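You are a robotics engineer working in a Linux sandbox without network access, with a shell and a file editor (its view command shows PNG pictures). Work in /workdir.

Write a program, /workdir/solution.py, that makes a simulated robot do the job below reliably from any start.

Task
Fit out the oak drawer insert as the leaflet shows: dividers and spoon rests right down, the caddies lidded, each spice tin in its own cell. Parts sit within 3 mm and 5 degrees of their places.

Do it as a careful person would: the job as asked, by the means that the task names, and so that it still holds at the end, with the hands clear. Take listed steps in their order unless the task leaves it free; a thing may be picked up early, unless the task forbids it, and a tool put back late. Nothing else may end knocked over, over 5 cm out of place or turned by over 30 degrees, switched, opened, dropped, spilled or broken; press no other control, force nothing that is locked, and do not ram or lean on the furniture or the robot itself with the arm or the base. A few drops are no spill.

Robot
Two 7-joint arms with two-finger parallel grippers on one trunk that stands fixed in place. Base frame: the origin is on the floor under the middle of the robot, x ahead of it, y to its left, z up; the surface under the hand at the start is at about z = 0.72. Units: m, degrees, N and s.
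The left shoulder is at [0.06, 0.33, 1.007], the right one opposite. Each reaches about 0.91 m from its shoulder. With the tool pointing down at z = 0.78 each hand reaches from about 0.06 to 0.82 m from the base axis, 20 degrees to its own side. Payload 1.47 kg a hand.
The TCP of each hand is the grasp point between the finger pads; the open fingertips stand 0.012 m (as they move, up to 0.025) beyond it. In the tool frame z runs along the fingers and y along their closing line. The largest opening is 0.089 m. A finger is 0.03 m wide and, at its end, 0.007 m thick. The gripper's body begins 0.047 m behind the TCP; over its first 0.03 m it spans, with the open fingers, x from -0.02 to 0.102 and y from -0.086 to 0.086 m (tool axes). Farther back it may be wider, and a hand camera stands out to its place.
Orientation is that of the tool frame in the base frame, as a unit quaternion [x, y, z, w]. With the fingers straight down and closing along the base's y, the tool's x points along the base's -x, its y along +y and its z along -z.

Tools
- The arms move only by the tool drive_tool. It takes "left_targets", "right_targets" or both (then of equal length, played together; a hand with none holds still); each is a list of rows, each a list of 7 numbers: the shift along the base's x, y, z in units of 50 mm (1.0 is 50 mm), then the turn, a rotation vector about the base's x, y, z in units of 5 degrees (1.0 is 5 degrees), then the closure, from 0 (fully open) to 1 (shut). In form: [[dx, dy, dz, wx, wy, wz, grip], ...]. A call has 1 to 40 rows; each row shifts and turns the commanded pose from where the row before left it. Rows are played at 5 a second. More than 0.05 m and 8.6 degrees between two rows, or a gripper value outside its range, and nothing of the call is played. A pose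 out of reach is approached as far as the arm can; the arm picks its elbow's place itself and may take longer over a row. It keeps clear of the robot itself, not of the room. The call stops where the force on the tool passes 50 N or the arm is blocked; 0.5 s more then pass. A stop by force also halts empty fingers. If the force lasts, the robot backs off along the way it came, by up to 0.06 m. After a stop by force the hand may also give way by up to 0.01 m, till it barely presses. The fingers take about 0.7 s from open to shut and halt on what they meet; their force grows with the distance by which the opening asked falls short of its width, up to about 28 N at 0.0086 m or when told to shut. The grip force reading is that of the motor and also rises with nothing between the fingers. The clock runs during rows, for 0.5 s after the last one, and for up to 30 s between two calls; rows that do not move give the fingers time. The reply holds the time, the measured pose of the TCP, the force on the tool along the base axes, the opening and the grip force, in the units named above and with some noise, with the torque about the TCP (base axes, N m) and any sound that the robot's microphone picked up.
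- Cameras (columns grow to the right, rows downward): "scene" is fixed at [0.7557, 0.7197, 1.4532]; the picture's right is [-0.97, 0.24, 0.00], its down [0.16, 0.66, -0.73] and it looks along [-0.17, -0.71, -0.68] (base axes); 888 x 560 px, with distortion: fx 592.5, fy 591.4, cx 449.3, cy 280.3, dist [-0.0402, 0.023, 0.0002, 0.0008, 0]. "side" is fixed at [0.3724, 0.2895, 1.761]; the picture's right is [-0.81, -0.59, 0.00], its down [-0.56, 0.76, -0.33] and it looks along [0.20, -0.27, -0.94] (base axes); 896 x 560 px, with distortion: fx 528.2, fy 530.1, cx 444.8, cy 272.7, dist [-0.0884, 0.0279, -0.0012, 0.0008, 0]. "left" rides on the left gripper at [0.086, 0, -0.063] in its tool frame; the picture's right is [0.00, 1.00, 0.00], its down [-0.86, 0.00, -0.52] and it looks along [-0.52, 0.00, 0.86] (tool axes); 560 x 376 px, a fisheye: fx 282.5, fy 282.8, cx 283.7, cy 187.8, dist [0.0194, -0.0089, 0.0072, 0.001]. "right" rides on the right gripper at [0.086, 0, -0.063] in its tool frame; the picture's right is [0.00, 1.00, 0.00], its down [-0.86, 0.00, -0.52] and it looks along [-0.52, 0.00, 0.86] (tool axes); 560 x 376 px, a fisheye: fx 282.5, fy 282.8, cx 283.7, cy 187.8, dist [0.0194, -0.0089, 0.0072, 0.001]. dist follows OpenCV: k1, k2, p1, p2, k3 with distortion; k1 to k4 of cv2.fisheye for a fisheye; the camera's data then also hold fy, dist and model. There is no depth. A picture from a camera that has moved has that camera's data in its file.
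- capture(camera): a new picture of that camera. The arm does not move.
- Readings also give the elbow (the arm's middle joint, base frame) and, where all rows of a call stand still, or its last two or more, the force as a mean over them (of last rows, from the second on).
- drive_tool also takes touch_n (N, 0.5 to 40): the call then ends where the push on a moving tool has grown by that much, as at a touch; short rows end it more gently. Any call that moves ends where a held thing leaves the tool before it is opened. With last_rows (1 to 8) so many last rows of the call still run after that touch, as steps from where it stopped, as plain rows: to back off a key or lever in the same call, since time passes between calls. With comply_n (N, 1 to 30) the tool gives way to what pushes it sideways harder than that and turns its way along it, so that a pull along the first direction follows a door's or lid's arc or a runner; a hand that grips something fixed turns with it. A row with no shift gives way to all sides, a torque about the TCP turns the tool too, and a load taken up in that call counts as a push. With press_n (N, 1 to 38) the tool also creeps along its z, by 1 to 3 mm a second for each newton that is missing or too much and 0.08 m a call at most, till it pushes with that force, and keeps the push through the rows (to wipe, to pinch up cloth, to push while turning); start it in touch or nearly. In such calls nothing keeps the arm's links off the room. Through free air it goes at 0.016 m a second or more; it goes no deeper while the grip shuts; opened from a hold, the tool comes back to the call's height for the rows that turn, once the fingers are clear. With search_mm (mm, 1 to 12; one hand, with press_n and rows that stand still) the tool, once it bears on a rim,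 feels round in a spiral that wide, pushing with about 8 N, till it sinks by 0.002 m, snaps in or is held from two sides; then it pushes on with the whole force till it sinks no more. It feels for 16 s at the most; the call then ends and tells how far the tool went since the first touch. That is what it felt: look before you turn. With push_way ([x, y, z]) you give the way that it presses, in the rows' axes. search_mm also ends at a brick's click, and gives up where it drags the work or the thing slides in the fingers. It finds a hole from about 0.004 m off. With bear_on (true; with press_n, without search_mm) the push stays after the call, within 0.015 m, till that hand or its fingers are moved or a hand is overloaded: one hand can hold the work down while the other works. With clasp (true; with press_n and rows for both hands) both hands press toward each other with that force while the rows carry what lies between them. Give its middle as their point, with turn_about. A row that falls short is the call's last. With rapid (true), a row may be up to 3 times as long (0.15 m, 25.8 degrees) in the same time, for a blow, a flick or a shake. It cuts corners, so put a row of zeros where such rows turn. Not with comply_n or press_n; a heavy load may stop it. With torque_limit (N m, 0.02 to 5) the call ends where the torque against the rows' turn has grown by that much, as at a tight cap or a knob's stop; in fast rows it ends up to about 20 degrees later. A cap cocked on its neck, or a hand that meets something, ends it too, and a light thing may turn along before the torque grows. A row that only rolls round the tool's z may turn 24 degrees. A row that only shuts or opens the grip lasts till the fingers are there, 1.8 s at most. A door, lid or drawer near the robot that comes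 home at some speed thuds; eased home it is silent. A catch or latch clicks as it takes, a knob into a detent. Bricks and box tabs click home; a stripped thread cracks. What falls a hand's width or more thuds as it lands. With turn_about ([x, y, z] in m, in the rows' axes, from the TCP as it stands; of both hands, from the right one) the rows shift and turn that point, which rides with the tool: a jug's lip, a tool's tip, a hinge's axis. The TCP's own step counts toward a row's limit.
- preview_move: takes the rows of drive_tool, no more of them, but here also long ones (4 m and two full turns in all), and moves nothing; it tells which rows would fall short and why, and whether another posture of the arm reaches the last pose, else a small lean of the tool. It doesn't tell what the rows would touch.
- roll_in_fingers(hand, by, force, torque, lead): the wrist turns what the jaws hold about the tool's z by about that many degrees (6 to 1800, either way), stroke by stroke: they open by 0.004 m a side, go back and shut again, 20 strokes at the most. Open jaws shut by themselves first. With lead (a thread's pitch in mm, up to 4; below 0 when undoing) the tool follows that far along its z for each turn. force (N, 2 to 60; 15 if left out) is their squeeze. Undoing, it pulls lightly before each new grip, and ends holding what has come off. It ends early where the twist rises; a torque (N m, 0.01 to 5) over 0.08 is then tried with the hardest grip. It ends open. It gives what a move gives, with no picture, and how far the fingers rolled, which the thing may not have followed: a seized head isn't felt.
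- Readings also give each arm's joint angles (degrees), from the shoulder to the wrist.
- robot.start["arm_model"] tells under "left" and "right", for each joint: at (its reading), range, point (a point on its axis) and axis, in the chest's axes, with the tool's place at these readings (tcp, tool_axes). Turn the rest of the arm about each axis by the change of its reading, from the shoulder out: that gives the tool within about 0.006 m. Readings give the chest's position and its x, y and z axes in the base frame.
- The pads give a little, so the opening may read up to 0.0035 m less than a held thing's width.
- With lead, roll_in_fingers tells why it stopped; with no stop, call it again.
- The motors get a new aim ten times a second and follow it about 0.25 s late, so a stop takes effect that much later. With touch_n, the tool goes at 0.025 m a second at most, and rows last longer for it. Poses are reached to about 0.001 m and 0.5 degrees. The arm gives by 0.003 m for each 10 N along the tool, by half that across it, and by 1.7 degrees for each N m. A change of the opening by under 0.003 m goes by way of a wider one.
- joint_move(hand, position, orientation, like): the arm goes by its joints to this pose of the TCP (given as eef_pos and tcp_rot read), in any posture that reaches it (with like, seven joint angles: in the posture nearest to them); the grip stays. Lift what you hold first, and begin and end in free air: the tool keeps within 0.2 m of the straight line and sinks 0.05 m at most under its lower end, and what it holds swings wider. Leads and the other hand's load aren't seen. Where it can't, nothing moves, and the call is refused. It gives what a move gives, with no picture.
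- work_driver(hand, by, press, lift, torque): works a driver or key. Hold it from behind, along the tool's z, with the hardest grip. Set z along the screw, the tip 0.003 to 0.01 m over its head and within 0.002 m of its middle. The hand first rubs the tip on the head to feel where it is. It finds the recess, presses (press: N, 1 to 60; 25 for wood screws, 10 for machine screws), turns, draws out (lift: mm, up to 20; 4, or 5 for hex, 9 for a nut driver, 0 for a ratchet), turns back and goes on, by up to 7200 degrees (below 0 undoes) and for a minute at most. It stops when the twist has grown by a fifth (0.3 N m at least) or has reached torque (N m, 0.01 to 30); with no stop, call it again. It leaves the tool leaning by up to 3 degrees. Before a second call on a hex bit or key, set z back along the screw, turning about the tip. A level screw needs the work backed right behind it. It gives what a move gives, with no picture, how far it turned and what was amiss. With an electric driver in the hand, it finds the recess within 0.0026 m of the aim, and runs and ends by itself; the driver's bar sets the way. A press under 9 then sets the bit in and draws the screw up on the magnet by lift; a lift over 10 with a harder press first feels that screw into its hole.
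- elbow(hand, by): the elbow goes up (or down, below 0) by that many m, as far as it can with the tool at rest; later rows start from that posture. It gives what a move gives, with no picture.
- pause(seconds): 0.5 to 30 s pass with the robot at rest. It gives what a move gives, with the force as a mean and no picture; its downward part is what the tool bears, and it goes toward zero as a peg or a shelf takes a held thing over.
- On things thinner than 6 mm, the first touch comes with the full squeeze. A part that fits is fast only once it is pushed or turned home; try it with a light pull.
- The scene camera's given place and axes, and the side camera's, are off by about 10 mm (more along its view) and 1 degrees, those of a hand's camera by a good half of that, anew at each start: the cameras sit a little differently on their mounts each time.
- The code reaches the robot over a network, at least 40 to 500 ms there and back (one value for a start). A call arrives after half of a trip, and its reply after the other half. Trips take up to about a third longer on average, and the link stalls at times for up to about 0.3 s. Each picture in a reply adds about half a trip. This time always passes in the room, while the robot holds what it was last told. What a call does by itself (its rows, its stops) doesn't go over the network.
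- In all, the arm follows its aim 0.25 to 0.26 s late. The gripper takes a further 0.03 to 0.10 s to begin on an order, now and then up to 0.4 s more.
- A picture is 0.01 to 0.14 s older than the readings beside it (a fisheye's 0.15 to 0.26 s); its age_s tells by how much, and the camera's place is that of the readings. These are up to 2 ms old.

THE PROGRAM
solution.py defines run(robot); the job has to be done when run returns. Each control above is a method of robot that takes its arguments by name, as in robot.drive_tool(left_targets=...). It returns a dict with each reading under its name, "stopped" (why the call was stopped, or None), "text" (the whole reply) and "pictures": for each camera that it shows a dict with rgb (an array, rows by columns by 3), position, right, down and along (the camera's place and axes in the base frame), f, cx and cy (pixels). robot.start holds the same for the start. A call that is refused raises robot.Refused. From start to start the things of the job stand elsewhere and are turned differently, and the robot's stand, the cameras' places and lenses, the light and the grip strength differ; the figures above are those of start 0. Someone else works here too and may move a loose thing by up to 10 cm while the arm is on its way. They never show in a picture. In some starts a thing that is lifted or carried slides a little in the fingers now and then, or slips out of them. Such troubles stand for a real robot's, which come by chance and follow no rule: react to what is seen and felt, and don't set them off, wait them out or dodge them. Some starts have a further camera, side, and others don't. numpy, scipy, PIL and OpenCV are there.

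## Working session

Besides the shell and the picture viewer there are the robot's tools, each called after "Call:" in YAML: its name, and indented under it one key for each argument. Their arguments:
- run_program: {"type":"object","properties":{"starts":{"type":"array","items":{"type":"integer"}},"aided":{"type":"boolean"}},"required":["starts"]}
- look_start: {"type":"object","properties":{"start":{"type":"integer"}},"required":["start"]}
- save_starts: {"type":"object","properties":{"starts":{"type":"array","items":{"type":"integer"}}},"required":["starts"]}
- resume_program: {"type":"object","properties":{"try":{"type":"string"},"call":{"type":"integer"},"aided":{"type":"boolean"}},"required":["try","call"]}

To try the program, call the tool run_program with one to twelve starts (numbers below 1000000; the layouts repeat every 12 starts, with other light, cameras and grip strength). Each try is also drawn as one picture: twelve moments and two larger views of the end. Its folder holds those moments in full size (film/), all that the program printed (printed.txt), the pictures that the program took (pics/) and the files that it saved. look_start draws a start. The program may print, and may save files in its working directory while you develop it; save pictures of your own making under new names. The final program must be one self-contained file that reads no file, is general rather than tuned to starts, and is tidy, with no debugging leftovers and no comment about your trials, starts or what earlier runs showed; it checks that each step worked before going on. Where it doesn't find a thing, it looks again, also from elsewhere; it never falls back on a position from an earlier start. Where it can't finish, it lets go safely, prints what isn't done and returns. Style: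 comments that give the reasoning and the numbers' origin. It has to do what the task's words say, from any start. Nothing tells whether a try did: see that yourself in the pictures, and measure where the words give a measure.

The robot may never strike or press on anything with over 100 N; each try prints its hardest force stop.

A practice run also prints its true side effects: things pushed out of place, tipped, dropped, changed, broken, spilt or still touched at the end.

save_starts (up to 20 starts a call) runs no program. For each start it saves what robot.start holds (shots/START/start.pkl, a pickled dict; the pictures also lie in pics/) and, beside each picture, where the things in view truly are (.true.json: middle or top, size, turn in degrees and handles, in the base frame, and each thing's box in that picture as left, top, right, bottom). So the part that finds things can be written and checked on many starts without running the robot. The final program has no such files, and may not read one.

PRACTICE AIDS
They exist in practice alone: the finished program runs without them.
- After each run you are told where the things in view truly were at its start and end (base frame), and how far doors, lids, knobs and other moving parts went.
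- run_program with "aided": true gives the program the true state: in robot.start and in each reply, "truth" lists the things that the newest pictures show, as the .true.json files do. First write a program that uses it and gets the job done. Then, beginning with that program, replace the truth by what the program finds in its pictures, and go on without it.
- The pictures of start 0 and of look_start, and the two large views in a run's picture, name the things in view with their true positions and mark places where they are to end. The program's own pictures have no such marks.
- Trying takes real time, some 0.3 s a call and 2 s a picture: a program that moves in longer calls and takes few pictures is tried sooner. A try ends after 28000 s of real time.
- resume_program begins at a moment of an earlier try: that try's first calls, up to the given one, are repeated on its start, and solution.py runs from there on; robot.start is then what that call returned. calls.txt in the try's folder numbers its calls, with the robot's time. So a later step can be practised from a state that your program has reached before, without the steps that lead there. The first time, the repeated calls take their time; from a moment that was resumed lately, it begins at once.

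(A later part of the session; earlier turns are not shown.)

```bash
cd /workdir; cat src/40_arms.py src/50_bench.py
```

```text
# ================================================================ the arms

WIDEST = 88.9
WRIST, REACH = 247, 712     # the last joint lies 247 mm behind the TCP and gets 725 mm from the shoulder
DOWNWARD = np.diag([1.0, -1.0, -1.0])
CAMERA = pose((86, 0, -63), turn(0, -31, 0) @ turn(0, 0, 90))       # in the tool frame, as given


class Mishap(Exception):
    """Something didn't work; what it concerns has to be looked at again."""


def attitude(yaw, tilt_x=0.0, tilt_y=0.0):
    """The tool pointing down with its camera toward a bearing, then tilted about the base's x and y."""
    return turn(tilt_x, tilt_y, 0) @ turn(0, 0, yaw) @ DOWNWARD


class Hand:
    def __init__(self, name, side):
        self.name, self.side = name, side
        self.shoulder = np.array([60, 330 * side, 1007.0])
        self.closure, self.parked = 0.0, False
        self.mount_error, self.white = np.eye(4), np.ones(3)

    def read(self, reply):
        def get(key):
            return np.array(reply[f"{self.name}_{key}"])
        self.at = pose(1000 * get("eef_pos"), Rotation.from_quat(get("tcp_rot")).as_matrix())
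        self.opening, self.squeeze = 1000 * float(get("opening")), float(get("finger_force"))
        self.force, self.swivel = get("wrist_force"), get("joint angles")[2]

    def arm(self, tools):
        """From the shoulder to the wrist, were the tool at these poses."""
        return tools[..., :3, 3] - WRIST * tools[..., :3, 2] - self.shoulder

    def twist(self, tools):
        """From the arm's bearing to the camera's, with the tool's tilt taken out. The last joint's
        stops lie at 175 degrees either way, where the camera points at the shoulder."""
        x, z = tools[..., :3, 0], tools[..., :3, 2]
        return wrapped(bearing(x + z * x[..., 2:] / (1.000001 - z[..., 2:])) - bearing(self.arm(tools)))

    def angles(self, tool):
        """Yaw and tilt as attitude() takes them. No turn between two such yaws runs into a stop."""
        tilt = unit(np.cross(-UP, tool[:3, 2])) * angle(-UP, tool[:3, 2])
        return np.array([bearing(self.arm(tool)) + self.twist(tool), *tilt[:2]])

    def strain(self, tools, steepest=52):
        """How awkward poses are for the arm; inf where one is out of reach, now or 70 mm higher.
        A sideways tilt takes up 0.7 of its angle from the last joint's range, and with the wrist
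        close to the shoulder the elbow swings out. Tool and wrist stay behind a slanting line that
        keeps them 40 mm from the other hand where that is parked."""
        arm = self.arm(tools)
        reach = np.maximum(np.linalg.norm(arm, axis=-1), np.linalg.norm(arm + 70 * UP, axis=-1))
        twist, tilt = np.abs(self.twist(tools)), angle(tools[..., :3, 2], -UP)
        cost = ((np.maximum(0, reach - 660) / 25) ** 2 + (np.maximum(0, 260 - arm[..., 0]) / 40) ** 2
                + (twist / 100) ** 4 + (tilt / 25) ** 2)
        own_side = (np.stack([tools[..., :3, 3], arm + self.shoulder]) @ (0.6, self.side, 0)).min(0) > 110
        possible = (own_side & (reach < REACH) & (arm[..., 0] > 130) & (tilt < steepest)
                    & (twist < np.minimum(135, 160 - 0.7 * tilt)))
        return np.where(possible, cost, np.inf)

    def holds(self, width):
        # The pads give by up to 3.5 mm.
        return self.squeeze > 3 and -4.5 < self.opening - width < 3.5


class Arms:
    """Both arms behind a few plain moves. All moves start from the measured pose."""

    def __init__(self, robot):
        self.robot = robot
        self.hands = self.left, self.right = Hand("left", 1), Hand("right", -1)
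        self.read(robot.start)

    def other(self, hand):
        return self.right if hand is self.left else self.left

    def read(self, reply):
        for hand in self.hands:
            hand.read(reply)
        log_reply(reply)  #D
        return reply["stopped"]

    def play(self, rows, **options):
        """Play rows (mm and degrees) for one or both hands; returns why they were stopped, or None."""
        for first in range(0, max(map(len, rows.values())), 40):
            targets = {f"{hand.name}_targets": [[*map(float, row / np.repeat([50, 5], 3)), hand.closure]
                                                for row in own[first:first + 40]] for hand, own in rows.items()}
            stopped = self.read(self.robot.drive_tool(**targets, **options))
            if stopped:
                return stopped
        return None

    def move(self, targets, step=45, rigid=False, **options):
        """Straight to a pose for each hand, in rows of at most step mm and 8 degrees.
        With rigid, the second hand keeps its place to the first all the way."""
        ends = {hand: [np.r_[t[:3, 3], hand.angles(t)] for t in (hand.at, tool)] for hand, tool in targets.items()}
        count = int(np.ceil(max(max(1, np.linalg.norm((b - a)[:3]) / step, np.abs(b - a)[3:].sum() / 8)
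                                for a, b in ends.values())))
        paths = {hand: [pose(p[:3], attitude(*p[3:])) for p in np.linspace(a, b, count + 1)] for hand, (a, b) in ends.items()}
        lead = next(iter(paths.values()))
        for hand in targets:
            hand.parked = False
            if rigid:
                paths[hand] = [tool @ inverse(lead[0]) @ hand.at for tool in lead]
        return self.play({hand: [difference(b, a) for a, b in zip(path, path[1:])] for hand, path in paths.items()}, **options)

    def go(self, targets, step=45):
        """A move through free air, which has to arrive. It is taken up again only if nothing pushes back."""
        for _ in range(2):
            stopped = self.move(targets, step)
            if not stopped and all(np.linalg.norm(difference(tool, hand.at)[:3]) < 8 for hand, tool in targets.items()):
                return
            if stopped or any(np.linalg.norm(hand.force) > 5 for hand in targets):
                break
        raise Mishap(f"a move didn't arrive ({stopped or 'it fell short'})")

    def settle(self, targets, within):
        """Friction in the joints leaves a move 1 to 3 mm short, and a full correction overshoots:
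        take up 70 percent of the error until it is within limits (three shifts, three turns)."""
        for _ in range(5):
            errors = {hand: difference(tool, hand.at) for hand, tool in targets.items()}
            if (all((np.abs(error) < within).all() for error in errors.values())
                    or self.play({hand: [0.7 * np.clip(error, -4, 4)] for hand, error in errors.items()})):
                return

    def open_to(self, hands, opening):
        for hand in hands:
            hand.closure = float(np.clip(1 - opening / WIDEST, 0, 1))
        # The fingers may start 0.5 s late and need 0.7 s for their whole way.
        self.play({hand: [np.zeros(6)] * 4 for hand in hands})

    def look(self, hand):
        # A picture is up to 0.26 s older than the pose given with it: stand still first.
        self.play({hand: [np.zeros(6)]})
        reply = self.robot.capture(camera=hand.name)
        log_picture(reply, hand)  #D
        return View(reply["pictures"][hand.name], hand)

    def raise_elbow(self, hand):
        """Left to itself the elbow wanders sideways over many moves, where it can meet the wall."""
        if abs(hand.swivel) > 20:
            self.read(self.robot.elbow(hand=hand.name, by=0.2))

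    def unwind(self, hand, tool):
        """Go to a pose by the joints, into the plain posture: elbow up, wrist in mid-range."""
        self.read(self.robot.joint_move(
            hand=hand.name, position=(tool[:3, 3] / 1000).tolist(),
            orientation=Rotation.from_matrix(tool[:3, :3]).as_quat().tolist(),
            like=[float(-hand.side * bearing(hand.arm(tool))), -10, 0, 125, 0, 55, float(hand.side * hand.twist(tool))]))


class Load:
    """A part in the fingers of one hand or both. holds: each tool's pose in the part's frame."""

    def __init__(self, arms, part, holds, width):
        self.arms, self.part, self.holds, self.width = arms, part, holds, width
        self.follow()
        self.taken_from = part.at

    def secure(self):
        return all(hand.holds(self.width) for hand in self.holds)

    def follow(self):
        """The part's pose from the hands'. Of two hands, their places say more than their turns."""
        pads = 20 * np.vstack([np.eye(3), -np.eye(3)])
        own = np.vstack([apply(hold, pads) for hold in self.holds.values()])
        there = np.vstack([apply(hand.at, pads) for hand in self.holds])
        rotation = Rotation.align_vectors(there - there.mean(0), own - own.mean(0))[0].as_matrix()
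        self.part.at = pose(there.mean(0) - rotation @ own.mean(0), rotation)

    def above(self, at, height):
        """A pose of the part raised, if need be, till it and the hands are all above a height."""
        points = [apply(hold, hand_shape(self.width).points) for hold in self.holds.values()]
        return raised(at, max(0, height - apply(at, np.vstack([self.part.shape.corners, *points]))[:, 2].min()))

    def move(self, at, step, **options):
        change = at @ inverse(self.part.at)
        stopped = self.arms.move({hand: change @ hand.at for hand in self.holds}, step, rigid=True, **options)
        self.follow()
        if not self.secure():
            raise Mishap(f"the {self.part.name} has left the fingers")
        return stopped

    def carry(self, at, step=20):
        """Take the part through free air, as Arms.go does a hand."""
        for _ in range(2):
            stopped = self.move(at, step)
            if not stopped and np.linalg.norm(difference(at, self.part.at)[:3]) < 8:
                return
            if np.linalg.norm(sum(hand.force for hand in self.holds)) > 5:
                break
        raise Mishap(f"the {self.part.name} didn't arrive ({stopped or 'it fell short'})")

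    def settle(self, at, within):
        """As Arms.settle, for the part's foot."""
        for _ in range(10):
            error = difference(at, self.part.at)
            log("settle", error.round(2).tolist())  #D
            if (np.abs(error) < within).all() or self.move(nudged(self.part.at, 0.7 * error, self.part.at[:3, 3]), 5):
                return


# ================================================================ what stands where

SEEN, SURE = 0.4, 0.6   # support from which a fit is believed, and from which no better one is sought
BENCH = np.array([(240, -570), (860, 490)])     # the part of the table that the hands can reach


class Part(Thing):
    def __init__(self, kind):
        super().__init__(kind.shape, None, kind.name)
        self.kind = kind
        self.place = self.seat = None   # once it is fitted: the number of its place, its pose in the insert
        self.checked = False            # seen there from all round
        self.last = None                # its last pose, if it has ever gone astray
        self.failed = []                # tool poses with which it couldn't be picked up


class Bench:
    """What is known of the things on the table."""

    def __init__(self):
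        self.table = 720.0              # as given; the calibration measures it
        self.insert = Part(INSERT)
        self.parts = [Part(place.kind) for place in LEAFLET]
        self.racks, self.spots = [], []

    def scene(self, *without):
        return [t for t in [self.insert] + self.parts + self.racks if t.at is not None and t not in without]

    def missing(self):
        return [p for p in [self.insert] + self.parts if p.at is None and p.place is None]

    def put(self, part, at):
        """Note a part's pose, or None for one that has gone astray. The insert takes its parts along."""
        if at is None and part.at is not None:
            part.last = part.at
        part.at, part.place, part.checked = at, None, False
        for fitted in self.parts:
            if fitted.place is not None:
                fitted.at = None if self.insert.at is None else self.insert.at @ fitted.seat

    def note_layout(self):
        """Note the racks, which the dividers stand in, and where on the table the kit's parts stood."""
        for kind in (LONG, CROSS):
            poses = [p.at for p in self.parts if p.kind is kind and p.at is not None]
            if poses:
                at = pose(np.mean(poses, 0)[:3, 3], poses[0][:3, :3])
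                slots = sorted((inverse(at) @ other)[1, 3] for other in poses)
                self.racks.append(Thing(Shape(rack_solids(kind.shape.size[0], slots)), at, "rack"))
        self.spots = [thing.middle for thing in self.scene()]

    # ------------------------------------------------------------ room

    def top_under(self, points, margin, part):
        """Height of the highest thing, but for the part, within a margin of the verticals through points."""
        top = self.table
        for thing in self.scene(part):
            outline = cv2.convexHull(np.float32(thing.corners[:, :2]))
            if any(cv2.pointPolygonTest(outline, (float(x), float(y)), True) > -margin for x, y in points[:, :2]):
                top = max(top, thing.corners[:, 2].max())
        return top

    def clearance(self, tools, points, part):
        """For each tool pose, the distance of the hand's points from all but the part (up to 8 mm)."""
        points = points @ tools[:, :3, :3].transpose(0, 2, 1) + tools[:, None, :3, 3]
        height = points[..., 2] - self.table
        # Beyond the kit stand things that aren't modelled (the leaflet, the wall): the hand keeps
        # within a funnel that opens upward from 50 mm outside the outermost parts' middles.
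        known = np.array(self.spots + [thing.middle for thing in self.scene()])[:, :2]
        outside = np.maximum(points[..., :2] - known.max(0), (BENCH[0, 0], known[:, 1].min()) - points[..., :2]).max(2)
        distance = np.minimum(np.minimum(height, 8), np.minimum(50 + 0.4 * height, 130) - outside)
        low = (height < 130) & (distance.min(1) > 0)[:, None]
        if low.any():
            points, nearest = points[low], distance[low]
            least, most = points.min(0) - 8, points.max(0) + 8
            for thing in self.scene(part):
                if (thing.corners.max(0) > least).all() and (thing.corners.min(0) < most).all():
                    nearest = np.minimum(nearest, thing.distance(points))
            distance[low] = nearest
        return distance.min(1)

    def gap(self, shape, at, part):
        """How far a shape at a pose is from the table and from all but the part; below 0 if sunk in."""
        points = apply(at, shape.points)
        core = apply(at, shape.points - 2 * shape.normals.sum(1))       # 2 mm inside its edges
        others = self.scene(part)
        if points[:, 2].min() < self.table - 3 or any((t.distance(core) < -0.5).mean() > 0.02 for t in others):
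            return -1.0
        return max(0, min([points[:, 2].min() - self.table] + [t.distance(points).min() for t in others]))

    # ------------------------------------------------------------ finding things

    def best_fit(self, part, poses, views, doubt):
        """Fit a part from each of some poses; the best of those in which it could lie, with its support."""
        best = (0.0, poses[0])
        for at in poses:
            trial = Thing(part.shape, at)
            score = fit(trial, views, self.scene(), doubt)
            if score > 0.5 * SEEN:      # it may have caught on the wrong one of like edges, such as teeth
                score = fit(trial, views, self.scene(), doubt, (11, 11, 0, 0, 0, 200 / part.shape.size.max()))
            gap = self.gap(part.shape, trial.at, part)
            log("candidate", part.name, round(score, 2), show(trial.at), round(gap, 1))  #D
            if score > best[0] and 0 <= gap < RACK + 2:
                best = (score, trial.at)
        return best

    def seek(self, part, views, area, lies, level, rises, doubt, count):
        """The best fit from the count likeliest poses that differ, or from its flips."""
        kind, poses = part.kind, []
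        for at in proposals(kind, lies, level, rises, views, area, self.scene()):
            if (not any(np.less(kind.mismatch(at, other), (10, 20)).all() for other in poses)
                    and self.gap(kind.shape, raised(at, 3), part) >= 0):
                poses.append(at)
            if len(poses) == count:
                break
        if not poses:
            return 0.0, None
        score, at = self.best_fit(part, poses, views, doubt)
        flipped = [at @ flip for flip in kind.flips if len(lies) > 1 or flip[2, 2] > 0.9]
        return max((score, at), self.best_fit(part, flipped, views, doubt) if flipped else (0, at), key=lambda found: found[0])

    def find(self, part, views, area=BENCH):
        """Look for a part that stands upright, on the table or in its rack."""
        level = self.table + RACK * (part.kind in (LONG, CROSS))
        score, at = self.seek(part, views, area, [np.eye(3)], level, 0, (5, 5, 1, 0.01, 0.01, 5), 5)
        log("find", part.name, round(score, 2), at is not None and show(at))  #D
        if score > SEEN:
            self.put(part, at)
        elif part.last is None and score > 0.7 * SEEN:
            part.last = at

    def find_fallen(self, part, views, area):
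        """Look for a part in any pose, up to 75 mm over the table: about as it last was, flat on
        a face, or else leaning. A likelier way to lie wins unless another fits clearly better."""
        flat = [lie for lie in part.kind.lies if np.abs(lie[2]).max() > 0.9999]
        free, level = (5, 5, 5, 10, 10, 10), (5, 5, 5, 0.01, 0.01, 5)
        score, at = (0.0, None) if part.last is None else self.best_fit(part, [part.last], views, free)
        for lies, rises, doubt, count in ((flat, 15, level, 10), (part.kind.lies, 12, free, 24)):
            if score < SURE:
                found = self.seek(part, views, area, lies, self.table, rises, doubt, count)
                log("hunt", count, part.name, round(found[0], 2), found[1] is not None and show(found[1]))  #D
                if found[0] > score + 0.04:
                    score, at = found
        log("fallen", part.name, round(score, 2), at is not None and show(at))  #D
        if score > SEEN:
            self.put(part, at)

    def confirm(self, part, views, least=SEEN):
        """Refine a resting part's pose in new views; if they don't bear it out, it has gone astray."""
        trial, radius = Thing(part.shape, part.at), part.shape.size.max() / 2
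        score = fit(trial, views, self.scene(part), (2, 2, 0.2, 0.01, 0.01, min(3, 100 / radius)),
                    (6, 6, 0, 0, 0, min(6, 350 / radius)))
        log("confirm", part.name, round(score, 2), delta(trial.at, part.at))  #D
        self.put(part, trial.at if score > least else None)
        return score > least

    def take_in(self, part, views, spot):
        """Look for a part in views about a spot, and see whether the loose things there still stand as they did."""
        area = np.array([spot[:2] - 130, spot[:2] + 130])
        near = [p for p in [self.insert] + self.parts if p.at is not None and p.place is None
                and p.distance(np.array([[*spot[:2], p.middle[2]]]), 999.0)[0] < 110]
        # The insert goes first, as it hides most; the others last, as the part may be hiding them.
        for thing in sorted(near + [part], key=lambda p: (p is not self.insert, p is not part)):
            if thing.at is None or not self.confirm(thing, views, 0.8 * SEEN):
                (self.find if thing is self.insert else self.find_fallen)(thing, views, area)
```

```bash
cd /workdir; cat src/60_plans.py; cat src/90_debug.py
```

```text
# ================================================================ choosing grips

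GAP, TIGHT = 5, 2.5     # mm between each open pad and a part: as a rule, and where room is scarce

# holds: each tool's pose in the part's frame. place: where the part is to go. lean: how the closing
# fingers will turn the part, in its frame. relay: a plan for the other hand, which takes over at place.
Plan = collections.namedtuple("Plan", "cost holds width place lean relay", defaults=(np.eye(4), None))


def cheapest(plans):
    return min((plan for plan in plans if np.isfinite(plan.cost)), key=lambda plan: plan.cost, default=None)


class Planner:
    def __init__(self, bench, hands):
        self.bench, self.hands = bench, hands

    def cost(self, hand, tools, width, gap, part=None):
        """Strain, plus a price for coming near things with the fingers a gap wider than width, or shut on it."""
        costs = hand.strain(tools)
        usable = np.isfinite(costs)
        if usable.any():
            tips = spots((-15, 0, 15), both_ways(width / 2, width / 2 + 7), fingertip(width))
            room = self.bench.clearance(tools[usable], np.vstack([hand_shape(width + 2 * gap).points, tips]), part)
            costs[usable] += np.where(room > 1, 12 / np.maximum(room, 1), np.inf)
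        return costs

    def pick_cost(self, hand, tools, width, part):
        costs = self.cost(hand, tools, width, GAP, part)
        cramped = np.isinf(costs)
        costs[cramped] = 8 + self.cost(hand, tools[cramped], width, TIGHT, part)
        for failed in part.failed:
            costs += 15 * (np.abs(tools - failed)[:, :3] < (0.2, 0.2, 0.2, 6)).all((1, 2))
        return costs

    def direct(self, part, place):
        """The easiest hand and grip that suit both where the part is and a place, or None."""
        symmetries, plans = part.kind.symmetries, []
        # The part ends turned from place by the difference of the symmetries that it is picked up and put down in.
        ends = place @ symmetries[None, :] @ symmetries.transpose(0, 2, 1)[:, None]
        turning = angle(ends[..., :3, 0], part.at[:3, 0]) / 60
        for hand, grip in itertools.product(self.hands, part.kind.grips):
            holds = symmetries @ grip.tool
            if max(hand.strain(at @ holds).min() for at in (part.at, place)) + grip.flaw < (plans[-1].cost if plans else np.inf):
                costs = (grip.flaw + turning + self.pick_cost(hand, part.at @ holds, grip.width, part)[:, None]
                         + self.cost(hand, place @ holds, grip.width, TIGHT, part))
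                i, j = np.unravel_index(costs.argmin(), costs.shape)
                if costs[i, j] < (plans[-1].cost if plans else np.inf):
                    plans.append(Plan(costs[i, j], {hand: holds[i]}, grip.width, ends[i, j]))
        return cheapest(plans)

    def two_handed(self, part, place):
        """A long divider goes in both hands, which sets each end as well as one hand sets a small
        part. Cameras face inward. For reach the wrists swing outward, and where that isn't enough
        the divider is leaned toward the robot about its foot, as far as the rack's play allows."""
        toward_left, plans = np.sign(part.at[1, 0]), []
        for swing, lean in itertools.product((10, 15, 20, 25, 30), (0, 2, 4, 5, 6, 7, 8)):
            holds, leaning, cost = {}, pose(rotation=turn(-lean * toward_left, 0, 0)), 2 * lean
            for hand in self.hands:
                end = hand.side * toward_left
                holds[hand] = LONG.grip((0, 0, 90 - 90 * end), 8, np.array([158 * end, 0, 33]), swing).tool
                cost += (self.pick_cost(hand, (part.at @ leaning @ holds[hand])[None], 8, part)[0]
                         + self.cost(hand, (place @ holds[hand])[None], 8, TIGHT, part)[0])
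            plans.append(Plan(cost, holds, 8, place, leaning))
        return cheapest(plans)

    def into(self, part, place):
        """A plan for taking a part to its place in one go; only one that stands about upright goes so."""
        if angle(part.at[:3, 2], UP) > 25:
            return None
        if part.kind is LONG:
            return self.two_handed(part, place) if angle(part.at[:3, 0], place[:3, 0]) < 60 else None
        return self.direct(part, place)

    def free_places(self, part, rotation):
        """Poses on the table between the robot and the kit, with 45 mm of room for the fingers."""
        corners = part.shape.corners @ rotation.T
        outline = np.vstack(np.linspace(corners, corners[::-1], 12))
        places = [pose((x, y, self.bench.table) - np.r_[corners.mean(0)[:2], corners[:, 2].min()], rotation)
                  for y in (0, 100, -100, 200, -200, 300, -300) for x in (370, 335, 300)]
        return [at for at in places if self.bench.top_under(outline + at[:3, 3], 45, part) == self.bench.table]

    def options(self, hand, part, at, picking):
        """All of a hand's ways to hold a part at a pose, as plans."""
        plans = []
        for grip in part.kind.grips:
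            holds = part.kind.symmetries @ grip.tool
            costs = (self.pick_cost(hand, at @ holds, grip.width, part) if picking
                     else self.cost(hand, at @ holds, grip.width, TIGHT, part))
            plans += [Plan(grip.flaw + c, {hand: hold}, grip.width, at) for c, hold in zip(costs, holds) if np.isfinite(c)]
        return plans

    def meeting(self, part, first, second):
        """The first plan with the second as its relay, at the pose in the air that suits both arms best."""
        ((giver, give),), ((taker, take),) = first.holds.items(), second.holds.items()
        # Either hand is open by GAP at some time, and neither knows the part to better than 2 mm.
        room = Thing(hand_shape(first.width + 2 * GAP), give).distance(apply(take, hand_shape(second.width + 2 * GAP).points), 15.0).min()
        if room < 4:
            return first._replace(cost=np.inf)
        at = meeting_attitudes(taker.side) @ inverse(take)
        at[:, :3, 3] += (400, 0, self.bench.table + 190) - (at @ (give + take) / 2)[:, :3, 3]
        costs = giver.strain(at @ give, 75) + taker.strain(at @ take, 75)
        # Each wrist stays on its own side, and a long part stays about level.
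        apart = taker.side * (taker.arm(at @ take) + taker.shoulder - giver.arm(at @ give) - giver.shoulder)[:, 1]
        costs[(apart < 150) | (np.ptp(at[:, 2, :3] @ part.shape.corners.T, axis=1) > 120)] = np.inf
        return first._replace(cost=first.cost + second.cost + costs.min() / 2 + 30 / room, place=at[costs.argmin()], relay=second)

    def hand_over(self, part, rotation):
        """A plan for standing a part upright on a free place: one hand takes it as it lies, and the
        other takes it over in the air, from the top."""
        plans = []
        for (giver, taker), place in itertools.product((self.hands, self.hands[::-1]), self.free_places(part, rotation)[:1]):
            firsts, seconds = self.options(giver, part, part.at, True), self.options(taker, part, place, False)
            if not (firsts and seconds):
                continue
            # Pairs are tried cheapest first, leaving out those whose hands' bodies would be within 130 mm.
            bodies = [np.array([apply(p.holds[hand], (0, 0, -95)) for p in ways]) for hand, ways in ((giver, firsts), (taker, seconds))]
            costs = np.add.outer([p.cost for p in firsts], [p.cost for p in seconds])
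            costs[np.linalg.norm(bodies[0][:, None] - bodies[1], axis=2) < 130] = np.inf
            for i, j in zip(*np.unravel_index(np.argsort(costs, axis=None)[:6000], costs.shape)):
                if costs[i, j] + 4 >= (plans[0].cost if plans else np.inf):
                    break
                plans = sorted(plans + [self.meeting(part, firsts[i], seconds[j])], key=lambda plan: plan.cost)[:1]
        return cheapest(plans)

    def clasp(self, part, rotation):
        """A plan for lifting a long divider out by its ends, between the backs of both hands' shut
        fingers, and for putting it on a free place: upright if the wrists can roll so far, else flat."""
        axis, plans = part.at[:3, 0] * np.sign(part.at[1, 0]), []
        along = turn(0, 0, bearing(part.at[:3, 0]))
        lies = [along @ turn(roll, 0, 0) for roll in (0, 90, -90)]
        places = [(at, price) for lie, price in zip(lies, (0, 12, 12)) for at in self.free_places(part, lie)[:1]]
        for swing, rise in itertools.product(range(-15, 51, 5), (0, 5, 10)):
            holds, cost = {}, rise / 2
            for hand in self.hands:
                # The fingers' lowest corner goes just past the middle of the end, but not onto the table.
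                frame = pose(rotation=turn(*swing * -axis) @ Rotation.align_vectors([axis], [(0, 1, 0)])[0].as_matrix() @ attitude(0))
                back = apply(frame, spots((-15, 15), 0, fingertip(0)))
                spot = part.middle + hand.side * axis * (part.shape.size[0] / 2 + 7)
                spot[2] = max(spot[2] - 10, self.bench.table + 1.5) + rise
                tool = pose(spot - back[back[:, 2].argmin()] + 0.4 * (back[:, 2].argmin() * 2 - 1) * np.diff(back, axis=0)[0] * (back[0, 2] - back[1, 2] < 1)) @ frame
                holds[hand] = inverse(part.at) @ tool
            plans.append(None)
        return None

    def view(self, spot, direction, height):
        """The hand and tool pose that most easily see a spot from a direction, 235 mm off, with all
        of the hand above a height; None if neither gets there."""
        toward = Rotation.align_vectors([-direction], [UP])[0].as_matrix()
        tools = np.array([pose(spot + 235 * direction, toward @ turn(0, 0, roll)) @ inverse(CAMERA) for roll in range(0, 360, 15)])
        tools[:, :3, 3] += np.outer([max(0, height - apply(tool, hand_shape(WIDEST).points)[:, 2].min()) for tool in tools],
                                    direction / direction[2])
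        costs = np.array([self.cost(hand, tools, WIDEST, 0) + 2 * (hand.side * spot[1] < 0) for hand in self.hands])
        i, j = np.unravel_index(costs.argmin(), costs.shape)
        return (self.hands[i], tools[j]) if np.isfinite(costs[i, j]) else None


@functools.lru_cache(None)
def meeting_attitudes(side):
    """Tool attitudes for a hand-over: any yaw, and tilted toward the other arm's side."""
    tilts = [(0, 0)] + [(-side * tilt * np.cos(a), tilt * np.sin(a)) for tilt in (20, 40, 55, 70) for a in np.radians([-60, -30, 0, 30, 60])]
    return np.array([pose(rotation=attitude(yaw, *tilt)) for yaw in range(0, 360, 20) for tilt in tilts])


import time as _time, pickle as _pickle
DROPS = [((0,1),.4),((2,3),.6),((4,5,6),.4),((7,8),.7),((9,10),.8),((11,12,13,14),.5)]
_LOG = {"t": 0, "n": 0, "f": None, "truth": {}, "dropped": set()}
np.set_printoptions(suppress=True, linewidth=250, legacy="1.25")
def log(*a):
    if _LOG["f"] is None: _LOG["f"] = open("log.txt", "w")
    print("%6.1f c%d cpu%d" % (_LOG["t"], _LOG["n"], _time.process_time()), *a, file=_LOG["f"], flush=True)
def show(T): return "%.1f %.1f %.1f yaw %.1f tilt %.1f" % (*T[:3, 3], np.degrees(np.arctan2(T[1, 0], T[0, 0])), angle(T[:3, 2], UP))
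def delta(A, B): return difference(A, B).round(2).tolist()
def log_reply(r):
    _LOG["n"] += _LOG["t"] > 0 or r["t"] > 0; _LOG["t"] = r["t"]
    if "rng" not in _LOG: _LOG["rng"] = np.random.default_rng(int(abs(r["left_eef_pos"][0] + r["right_eef_pos"][1]) * 1e4))
    snd = [l for l in r["text"].split("\n") if "sound" in l.lower() or "thud" in l or "heard" in l]
    log("  >", *["%s %s o%.1f/%.0f F%s j%s" % (h[0], (1000 * np.array(r[h + "_eef_pos"])).round(1).tolist(), 1000 * r[h + "_opening"], r[h + "_finger_force"], np.round(r[h + "_wrist_force"]).astype(int).tolist(), np.round(r[h + "_joint angles"]).astype(int)[[2, 5, 6]].tolist() + [int(1000 * r[h + "_elbow"][1])]) for h in ("left", "right")], r["stopped"] or "", snd or "")
def log_picture(r, hand):
    _LOG["n"] += 1
    b = _LOG["job"].bench
    with open("pics.pkl", "ab") as f:
        _pickle.dump(dict(n=_LOG["n"], hand=hand.name, at=hand.at, opening=hand.opening, mount=hand.mount_error, truth=r.get("truth"), scene=[(t.name, t.at) for t in b.scene() if t.name != "rack"], table=b.table,
                          racks=[(t.at, list(zip(t.shape.stuff, t.shape.round, np.stack([t.shape.centres - t.shape.halves, t.shape.centres + t.shape.halves], 2)))) for t in b.racks], spots=b.spots), f)
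    for t in r.get("truth") or []:
        key = (t["name"], tuple(t["centre"]), t["yaw"], t["tilt"])
        if key not in _LOG["truth"]: _LOG["truth"][key] = 1; log("  truth", *key)
def inject(job, at):
    part, load, rng = job.load.part, job.load, _LOG["rng"]
    n = job.bench.parts.index(part)
    if "drops" not in _LOG:
        _LOG["drops"] = {int(rng.choice(c)) for c, p in DROPS if rng.uniform() < p}
        log("DROPS", _LOG["drops"])
    if n in _LOG["drops"] and n not in _LOG["dropped"]:
        _LOG["dropped"].add(n)
        share = rng.uniform(0, 1) ** 1.5
        mid = nudged(part.at, share * difference(at, part.at), part.at[:3, 3])
        load.carry(mid)
        log("DROP", part.name, round(share, 2))
        keep = {h: h.closure for h in load.holds}
        way = unit(at[:3, 3] - part.at[:3, 3]) * rng.uniform(3, 18)
        for h in load.holds: h.closure = float(max(0, 1 - (load.width + 4) / WIDEST))
        job.arms.play({h: [np.r_[way, 0, 0, 0]] * 2 + [np.zeros(6)] * 2 for h in load.holds})
        for h in load.holds: h.closure = keep[h]
        job.arms.play({h: [np.zeros(6)] * 3 for h in load.holds})
        load.follow()
        if not load.secure(): raise Mishap("dropped on purpose")
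_init = Job.__init__
def _hook(self, robot): _LOG["job"] = self; _init(self, robot)
Job.__init__ = _hook
```

```bash
cd /workdir; sed -n 1,250p src/70_job.py
```

```text
# ================================================================ the job

SAFE = 120              # mm over the table at which an empty hand travels: the lids' knobs end at 90
SQUEEZE = 10            # the grip is at its hardest when asked for 8.6 mm less than the width
IN_PLACE = (2.5, 4)     # mm and degrees: the 3 and 5 asked for, less what the pictures may be off by
TRIES = 9               # for each place


class Job:
    def __init__(self, robot):
        self.arms, self.bench = Arms(robot), Bench()
        self.planner = Planner(self.bench, self.arms.hands)
        self.load = None
        self.tries = collections.Counter()
        self.searched = collections.defaultdict(list)       # part: the spots where it was sought in vain

    # ------------------------------------------------------------ getting about

    def lifted(self, tool, height, way=UP):
        """A tool's pose drawn back along a way, if need be, till all of the hand is that high over the table."""
        lowest = apply(tool, hand_shape(WIDEST / 2).points)[:, 2].min() - self.bench.table
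        return pose(way / way[2] * max(0, height - lowest)) @ tool

    def rise(self, hands):
        if any(self.lifted(hand.at, SAFE - 10)[2, 3] > hand.at[2, 3] for hand in hands):
            self.arms.move({hand: self.lifted(hand.at, SAFE) for hand in hands}, 25)
        for hand in hands:
            self.arms.raise_elbow(hand)

    def home(self, hand):
        return pose((400, 400 * hand.side, self.bench.table + 250), attitude(0))

    def park(self, hand):
        if not hand.parked:
            self.rise([hand])
            hand.closure = 0.0
            self.arms.move({hand: self.home(hand)})
            self.arms.unwind(hand, self.home(hand))
            hand.parked = True

    def travel(self, targets):
        """Take empty hands up, across and down, with the other one out of the way."""
        for hand in self.arms.hands:
            if hand not in targets:
                self.park(hand)
        self.rise(targets)
        over = {hand: self.lifted(tool, SAFE) for hand, tool in targets.items()}
        self.arms.go(over)
        if any(over[hand][2, 3] > tool[2, 3] + 1 for hand, tool in targets.items()):
            self.arms.go(targets, 25)

    def view_from(self, hand, tool):
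        hand.closure = 0.0
        self.travel({hand: tool})
        return self.arms.look(hand)

    def views_about(self, spot, first=45):
        """Views of a spot from straight above and from four sides, as far as the arms get there."""
        spot = np.array([*np.clip(spot[:2], *BENCH), self.bench.table + 35])
        directions = [turn(0, 0, yaw) @ turn(0, 33, 0) @ UP for yaw in range(first, first + 360, 90)] + [UP]
        stations = [self.planner.view(spot, direction, self.bench.table + SAFE) for direction in directions]
        stations = sorted(filter(None, stations), key=lambda s: (s[0].parked, s[0].side, s[0].twist(s[1])))
        return [self.view_from(*station) for station in stations]

    # ------------------------------------------------------------ finding things

    def survey(self):
        """Pictures of the whole bench, each hand over its own half. The camera looks 31 degrees
        back toward the fingers, so a tool tilted outward by nearly that looks straight down."""
        stations = [(420, 330, 210, 0, -20), (580, 390, 190, 0, -25), (720, 350, 190, 0, -30), (720, 180, 190, 0, -30),
                    (690, 30, 190, -10, -30), (560, 190, 190, 0, -25), (540, 20, 210, 0, -25), (450, 120, 170, 0, -10)]
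        return [self.view_from(hand, pose((x, y * hand.side, self.bench.table + z), attitude(0, tilt_x * hand.side, tilt_y)))
                for hand in self.arms.hands for x, y, z, tilt_x, tilt_y in stations]

    def views_round_insert(self):
        """Near views of the insert with the hands turned and tilted every way, for calibrate()."""
        stations = [(0, 150, 150, -100, -20, 0), (20, 70, 140, -125, 0, 0), (-20, 140, 130, 0, 0, -10),
                    (0, 120, 150, 90, 0, 0), (0, 190, 140, 100, 20, 0)]
        return [self.view_from(hand, pose(self.bench.insert.at[:3, 3] + (x, y * hand.side, z),
                                          attitude(yaw * hand.side, tilt_x * hand.side, tilt_y)))
                for hand in self.arms.hands[::-1] for x, y, z, yaw, tilt_x, tilt_y in stations]

    def take_stock(self):
        """Find the insert, calibrate the cameras on it, and find the parts."""
        bench, insert = self.bench, Thing(INSERT.shape)
        for hand in self.arms.hands:
            self.rise([hand])
            # The wrist may swing wide as it unwinds: this is done well away from the wall.
            self.arms.unwind(hand, pose((0, -100 * hand.side, 0)) @ self.home(hand))
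        views = self.survey()
        bench.insert.at = insert.at = proposals(INSERT, [np.eye(3)], bench.table, 0, views, BENCH, [])[0]
        views += self.views_round_insert()
        bench.insert.at = None
        calibrate(insert, views, [], self.arms.hands)
        # Its outline is the same either way round; the grooves and the channel aren't.
        insert = max(insert, Thing(INSERT.shape, insert.at @ pose(rotation=turn(0, 0, 180))), key=lambda way: support(way, views, [])[0])
        if calibrate(insert, views, [], self.arms.hands) < SEEN:
            raise Mishap("the insert isn't to be seen")
        bench.insert.at, bench.table = insert.at, insert.at[2, 3]
        log("insert", show(insert.at), [delta(h.mount_error, np.eye(4)) for h in self.arms.hands])  #D
        # A small part's edges may fit a bit of a large one, so the large ones go first. What is
        # found no longer misleads, which gives a second round a better chance.
        for part in 2 * sorted(bench.parts, key=lambda p: -p.shape.size.prod()):
            if part.at is None:
                bench.find(part, views)
        bench.note_layout()

    def search(self):
        """Look for each thing that has gone astray: about where it last was, then ever farther off."""
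        def stations(part):
            grid = spots((360, 560, 760), (-420, -210, 0, 210, 420), self.bench.table)
            last = grid[0] if part.last is None else apply(part.last, part.shape.middle)
            return [last, last] + sorted(grid, key=lambda spot: np.linalg.norm(spot - last))

        while True:
            wanted = [(part, spot) for part in self.bench.missing() for spot in stations(part)[len(self.searched[part]):]]
            if not wanted:
                return
            part, spot = wanted[0]
            self.searched[part].append(spot)
            log("search", part.name, spot.round())  #D
            self.bench.take_in(part, self.views_about(spot, 45 * len(self.searched[part])), spot)
            if part.at is not None:
                del self.searched[part]

    # ------------------------------------------------------------ handling a part

    def pick(self, part, planner):
        """Plan, look at the part once more from just above it, and take hold of it; returns the plan."""
        arms, bench = self.arms, self.bench
        for _ in range(3):
            plan, believed = planner(), part.corners
            if plan is None:
                return None
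            log("plan", part.name, round(plan.cost, 1), plan.width, {h.name: (h.angles(part.at @ t).round(), t[:3, 3].round()) for h, t in plan.holds.items()})  #D
            # The fingers come in as steeply as the pads' planes allow.
            closing = part.at[:3, :3] @ next(iter(plan.holds.values()))[:3, 1]
            way, top = unit(UP - closing * closing[2]), part.corners[:, 2].max() - bench.table
            for hand in plan.holds:
                hand.closure = 0.0 if plan.width < 10 else float(max(0, 1 - (plan.width + 40) / WIDEST))
            around = max(top, 60, bench.top_under(part.corners, 70, part) - bench.table)
            self.travel({hand: self.lifted(part.at @ plan.lean @ hold, around + 12, way) for hand, hold in plan.holds.items()})
            if not bench.confirm(part, [arms.look(hand) for hand in plan.holds], 0.8 * SEEN):
                raise Mishap(f"the {part.name} isn't where it was")
            if np.abs(part.corners - believed).max() < 4:
                break
        hands, tools = list(plan.holds), {hand: part.at @ plan.lean @ hold for hand, hold in plan.holds.items()}
        part.failed += tools.values()
        arms.open_to(hands, plan.width + 2 * GAP)
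        for targets, within in (({hand: self.lifted(tool, top + 3, way) for hand, tool in tools.items()}, (1.2, 1.2, 2, 1, 1, 1)),
                                (tools, (1, 1, 0.8, 1, 1, 1))):
            if arms.move(targets, 4, touch_n=5):
                raise Mishap(f"the fingers met something by the {part.name}")
            arms.settle(targets, within)
        self.load = self.close_on(part, plan, tools)
        del part.failed[-len(hands):]
        return plan

    def close_on(self, part, plan, tools):
        """Shut the fingers, which were to be at these tool poses; returns the load."""
        holds = {}
        for hand, tool in tools.items():
            # The pads centre the part and square it up; only errors within their plane remain.
            error = inverse(tool) @ hand.at
            holds[hand] = plan.holds[hand] @ pose(error[:3, 3] * [1, 0, 1], turn(0, turn_vector(error[:3, :3])[1], 0))
        self.arms.open_to(tools, plan.width - SQUEEZE)
        if not all(hand.holds(plan.width) for hand in tools):
            self.arms.open_to(tools, max(plan.width, *(hand.opening for hand in tools)) + 2 * GAP)
            raise Mishap(f"the fingers didn't get the {part.name}")
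        return Load(self.arms, part, holds, plan.width)

    def transport(self, place):
        """Lift the load and carry it to above a place, 15 mm clear of all that stands in between
        and of any part that may stand there unnoticed (62 mm)."""
        load, part = self.load, self.load.part
        swept = np.vstack(np.linspace(part.corners, apply(place, part.shape.corners), 30))
        height = max(self.bench.top_under(swept, 20, part), self.bench.table + 62) + 15
        load.carry(load.above(part.at, height), 12)
        inject(self, load.above(place, height))  #D
        load.carry(load.above(place, height))

    def let_go(self):
        load, self.load = self.load, None
        self.arms.open_to(load.holds, max(load.width, *(hand.opening for hand in load.holds)) + 2 * TIGHT)
        self.arms.move({hand: self.lifted(hand.at, SAFE - 10) for hand in load.holds}, 10)
        self.arms.open_to(load.holds, WIDEST)

    def set_down(self, rotations):
        """Put the load down on a free place, in the first of these rotations that the arms can manage."""
        load, part = self.load, self.load.part
        for rotation in rotations:
            costs = [(sum(self.planner.cost(hand, (at @ hold)[None], load.width, TIGHT, part)[0]
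                          for hand, hold in load.holds.items()) + abs(at[1, 3]) / 100, at)
                     for at in self.planner.free_places(part, rotation)]
            cost, place = min(costs, key=lambda option: option[0], default=(np.inf, None))
            if np.isfinite(cost):
                break
        else:
            raise Mishap(f"there is no room to put the {part.name} down")
        self.transport(place)
        load.move(raised(place, 12), 5, touch_n=4)
        load.settle(raised(place, 12), (2, 2, 3, 0.7, 0.7, 2))
        load.move(raised(place, -10), 1.5, touch_n=4)
        self.bench.put(part, raised(place, 0) if angle(part.at[:3, 2], place[:3, 2]) > 3 else pose((*part.at[:2, 3], place[2, 3]), place[:3, :3]))
        self.let_go()

    def free_hands(self):
        """Put down whatever is held. Failing that, sink till it rests on something and let go there."""
        if self.load is None:
            return
        load = self.load
        try:
            if load.secure():
                return self.set_down([load.taken_from[:3, :3], load.part.at[:3, :3]])
        except Mishap as mishap:
            print(mishap)
        if any(hand.squeeze > 3 and hand.opening > 3 for hand in load.holds):
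            sink = min(hand.at[2, 3] for hand in load.holds) - self.bench.table - 25
            self.arms.move({hand: raised(hand.at, -sink) for hand in load.holds}, 2.5, touch_n=4)
        load.follow()
        self.bench.put(load.part, None)
        self.let_go()

    def stand_up(self, part, rotation):
        """Stand a part that can't be fitted from where it lies upright on a free place."""
        arms, planner = self.arms, self.planner

        def one_hand_or_two():
            alone = [planner.direct(part, at) for at in planner.free_places(part, rotation)[:1]]
            return cheapest(plan for plan in alone if plan and plan.cost < 18) or planner.hand_over(part, rotation)

        plan = self.pick(part, one_hand_or_two)
        if plan is None:
            return False
        if plan.relay:
            # Long parts are brought clear of the kit before they are turned.
            self.load.carry(self.load.above(part.at, self.bench.table + SAFE), 12)
            self.load.carry(self.load.above(pose(apply(plan.place, part.shape.middle) - part.middle) @ part.at, self.bench.table + SAFE))
            self.load.carry(plan.place)
            self.take_over(part, plan.relay)
            rotation = plan.relay.place[:3, :3]
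        else:
            rotation = plan.place[:3, :3]
        self.set_down([rotation])
        return True

    def take_over(self, part, plan):
        """Pass the load to the other hand."""
```

```bash
cd /workdir; sed -n 251,470p src/70_job.py
```

```text
        arms, (giver,), ((taker, hold),) = self.arms, self.load.holds, plan.holds.items()
        tool, width = part.at @ hold, self.load.width
        log("take over", taker.name, taker.angles(tool).round(), plan.width, hold[:3, 3].round())  #D
        arms.open_to([taker], plan.width + 2 * GAP)
        try:
            arms.go({taker: tool @ pose(-130 * UP)})
            arms.go({taker: tool @ pose(-60 * UP)}, 20)
            arms.settle({taker: tool @ pose(-60 * UP)}, (1, 1, 1, 1, 1, 1))
            if arms.move({taker: tool}, 4, touch_n=4):
                raise Mishap(f"the fingers met something by the {part.name}")
            arms.settle({taker: tool}, (0.8, 0.8, 0.8, 1, 1, 1))
            self.load = self.close_on(part, plan, {taker: tool})
            self.load.taken_from = plan.place
            arms.open_to([giver], width + 2 * GAP)
        finally:
            spare = arms.other(*self.load.holds)
            arms.move({spare: spare.at @ pose(-110 * UP)}, 10)
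            self.park(spare)

    # ------------------------------------------------------------ fitting a part

    def filler(self, number):
        return next((part for part in self.bench.parts if part.place == number), None)

    def target(self, number):
        """Where a place of the leaflet is now. A lid's is on its caddy, which has 1.5 mm of play."""
        seat = LEAFLET[number].seat
        if LEAFLET[number].kind is LID:
            caddy = min((p.seat for p in self.bench.parts if p.kind is CADDY), key=lambda s: np.linalg.norm((s - seat)[:2, 3]))
            seat = pose((*caddy[:2, 3], seat[2, 3]), turn(0, 0, bearing(caddy[:3, 0])))
        return self.bench.insert.at @ seat

    def accept(self, part, number):
        """Count a part as fitted if it is in that place."""
        mismatch = part.kind.mismatch(part.at, self.target(number))
        log("accept", part.name, np.round(mismatch, 2), (inverse(self.target(number)) @ part.at)[:3, 3].round(1))  #D
        if np.less(mismatch, IN_PLACE).all():
            part.place, part.seat = number, inverse(self.bench.insert.at) @ part.at
        return part.place == number

    def witness(self, part, holder):
        """A view of a held board's face, which its own hand's camera sees only edge on."""
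        hand = self.arms.other(holder)
        out = unit(part.at[:3, 1] * [1, 1, 0] * np.sign(part.at[1, 1]) * hand.side)
        tool = pose(part.middle + 130 * out + 160 * UP, attitude(bearing(out), *20 * np.cross(UP, out)[:2]))
        self.arms.go({hand: tool})
        view = self.arms.look(hand)
        self.arms.go({hand: pose(80 * out) @ tool})
        # The two cameras differ by up to 1 mm: move this view so that it agrees on the insert.
        seen = Thing(INSERT.shape, self.bench.insert.at)
        if fit(seen, [view], self.bench.scene(self.bench.insert), (1, 1, 0.5, 0.01, 0.01, 0.2)) > SEEN:
            view.given = self.bench.insert.at @ inverse(seen.at) @ view.given
        return view

    def look_in_hand(self, doubtful):
        """See where the insert is, and whether the part has slid in the fingers. The pick is more
        exact than this picture, so a slide of under 2.8 mm is believed only when there is doubt."""
        load, part, bench = self.load, self.load.part, self.bench
        views = [self.arms.look(hand) for hand in load.holds]
        load.follow()
        if not bench.confirm(bench.insert, views, 0.8 * SEEN):
            raise Mishap("the insert isn't where it was")
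        if part.kind is LONG:
            return
        (hand,), seen = load.holds, Thing(part.shape, part.at, held=True)
        view = self.witness(part, hand) if part.kind in (CROSS, REST) else views[0]
        scene = bench.scene(part) + [Thing(hand_shape(load.width), hand.at)] * (view.hand is not hand)
        score = fit(seen, [view], scene, (3, 1, 3, 0.1, 3, 3 if part.kind is LID else 0.1),
                    (6, 0, 6, 0, 7, 0), hand.at[:3, :3])
        closing = hand.at[:3, 1]        # along this line the pads say more than the picture
        seen.at = pose(closing * (closing @ (part.middle - seen.middle))) @ seen.at
        slide = np.linalg.norm(seen.corners - part.corners, axis=1).max()
        log("hand fit", round(score, 2), round(slide, 1), (np.reshape(delta(seen.at, part.at), (2, 3)) @ hand.at[:3, :3]).round(1).ravel())  #D
        if score > 0.7 * SEEN and (slide > (1.8 if part.kind in (CROSS, REST) else 2.8) or doubtful):
            load.holds[hand] = inverse(seen.at) @ hand.at
            load.follow()

    def lower(self, place, depth):
        """Put the load down into a place that is depth deep; returns whether it is well in.
        A push of 5 N is felt for sure, and doesn't yet turn a part in a shallow grip."""
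        load, part = self.load, self.load.part
        if load.move(raised(place, depth + 3), 3, touch_n=5):
            return False
        # The tightest places leave 0.5 mm a side and 1.5 mm of chamfer; 0.25 degrees is 0.45 mm at a cross divider's end.
        load.settle(raised(place, depth + 3), (0.5, 0.5, 1.5, 0.6, 0.6, 0.25 if part.kind in (LONG, CROSS) else 0.6))
        # Little guides a tin or a caddy (3.5 and 1.5 mm of play): it is centred once more just over the floor.
        if part.kind in (CADDY, *TINS.values()) and not load.move(raised(place, 4), 1.5, touch_n=5):
            load.settle(raised(place, 3), (0.5, 0.5, 1.5, 0.8, 0.8, 5))
        short = depth
        for force in (5, 7, 10, 10):
            before = short
            stopped = load.move(raised(place, -4), 1.5, touch_n=force)
            short = (part.corners - apply(place, part.shape.corners))[:, 2].max()
            log("lowered", bool(stopped), round(short, 2), delta(part.at, place), [h.force for h in load.holds])  #D
            if short < 1.5 or (force > 5 and before - short < 1):
                break
        return short < max(2.5, 0.25 * depth)

    def fit_part(self, part, number):
        """Take a part to a place; returns False if no grip suits both ends."""
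        bench, arms = self.bench, self.arms
        plan = self.pick(part, lambda: self.planner.into(part, self.target(number)))
        if plan is None:
            return False
        turned = inverse(self.target(number)) @ plan.place          # by one of its symmetries
        depth = PLUG if part.kind is LID else RIM - LEAFLET[number].seat[2, 3]
        self.transport(raised(plan.place, depth + 15))
        # No camera sees a divider's ends well: if it catches, it is tried a little farther along.
        for attempt, along in enumerate((0, 0, 2, -2, 4, -4) if part.kind in (LONG, CROSS) else (0, 0, 0, 0)):
            self.look_in_hand(attempt > 0)
            place = self.target(number) @ turned
            if self.lower(place @ pose((along, 0, 0)), depth):
                break
            self.load.carry(raised(place, depth + 18), 8)
        else:
            raise Mishap(f"the {part.name} doesn't go down")
        hands = list(self.load.holds)
        self.let_go()
        bench.put(part, place)
        views = [arms.look(hand) for hand in hands]
        if not (self.measure(part, views) and self.accept(part, number)):
            raise Mishap(f"the {part.name} isn't seen in its place")
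        return True

    def measure(self, part, views):
        """Fit a part that should be in the insert; returns whether it shows. One view can't tell
        height and lean from place, so those are left free only where there are views all round."""
        seen, swing = Thing(part.shape, part.at), 80 / part.shape.size.max()
        doubt = (1.5, 1.5, 1.5, 1, swing, swing) if len(views) > 2 else (1.5, 1.5, 0.01, 0.01, 0.01, swing)
        score = fit(seen, views, self.bench.scene(part), doubt, axes=part.at[:3, :3])
        log("measure", part.name, round(score, 2), delta(seen.at, part.at))  #D
        self.bench.put(part, seen.at if score > 0.7 * SEEN else None)
        return part.at is not None

    def fill(self, number):
        """Get one place filled, or one step nearer to that."""
        bench = self.bench
        loose = [p for p in bench.parts if p.kind is LEAFLET[number].kind and p.place is None and p.at is not None]
        if bench.insert.at is None or not loose:
            raise Mishap(f"the {LEAFLET[number].kind.name if bench.insert.at is not None else 'insert'} isn't to be found")
        # One that has fallen may lie in the way of the others.
        part = min(loose, key=lambda p: (p.last is None, np.linalg.norm(p.middle[:2] - (300, 0))))
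        log("==== step", number, part.name)  #D
        if self.accept(part, number):
            return
        try:
            if self.fit_part(part, number) or self.stand_up(part, self.target(number)[:3, :3]):
                return
            # No grip fits in beside it: the nearest loose part is moved out of the way.
            others = [p for p in bench.parts if p is not part and p.place is None and p.at is not None]
            part = min(others, key=lambda p: part.distance(apply(p.at, p.shape.points), 99.0).min(), default=part)
            if not self.stand_up(part, turn(0, 0, bearing(part.at[:3, 0]))):
                raise Mishap(f"no grip suits the {part.name}")
        except (Mishap, self.arms.robot.Refused):
            if self.load is None:
                bench.put(part, None)
            raise

    def inspect(self, step):
        """Look at a finished step from all round, and again at the lids and tins next to it,
        which the fingers may have shifted."""
        bench = self.bench
        middle = np.mean([self.target(n)[:3, 3] for n, place in enumerate(LEAFLET) if place.step == step], 0)
        log("==== inspect", step)  #D
        views = self.views_about(middle)
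        if not bench.confirm(bench.insert, views, 0.8 * SEEN):
            raise Mishap("the insert isn't where it was")
        for part in bench.parts:
            number = part.place
            if number is not None and (LEAFLET[number].step == step or step >= 7 and LEAFLET[number].step >= 6):
                part.checked = self.measure(part, views) and self.accept(part, number)

    def undone(self):
        return [n for n in range(len(LEAFLET)) if not (self.filler(n) and self.filler(n).checked)]

    def advance(self):
        """Work on the earliest step that isn't done; returns False when there is nothing more to try."""
        undone = self.undone()
        due = [n for n in undone if LEAFLET[n].step == LEAFLET[undone[0]].step]
        empty = [n for n in due if not self.filler(n)]
        # After three tries at one place the step's others come first, which may clear the way.
        number = min(empty or due, key=lambda n: self.tries[n] // 3, default=None)
        if number is None or self.tries[number] >= TRIES:
            return False
        self.tries[number] += 1
        self.free_hands()
        self.search()
        if empty:
            self.fill(number)
        else:
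            self.inspect(LEAFLET[number].step)
        return True

    def attempt(self, action):
        """Do something that may go wrong; returns its result, or True after a mishap."""
        try:
            return action()
        except (Mishap, self.arms.robot.Refused) as mishap:
            print("Mishap:", mishap)
            log("MISHAP", mishap)  #D
            return True

    def run(self):
        for _ in range(3):
            if self.bench.insert.at is None or not self.bench.spots:
                self.attempt(self.take_stock)
        while self.bench.spots and self.attempt(self.advance):
            pass
        self.attempt(self.free_hands)
        for hand in self.arms.hands:
            self.attempt(functools.partial(self.park, hand))
        left = [LEAFLET[n].kind.name for n in self.undone()]
        print("Not done: " + ", ".join(left) if left else "All parts are in their places.")


def run(robot):
    Job(robot).run()
```

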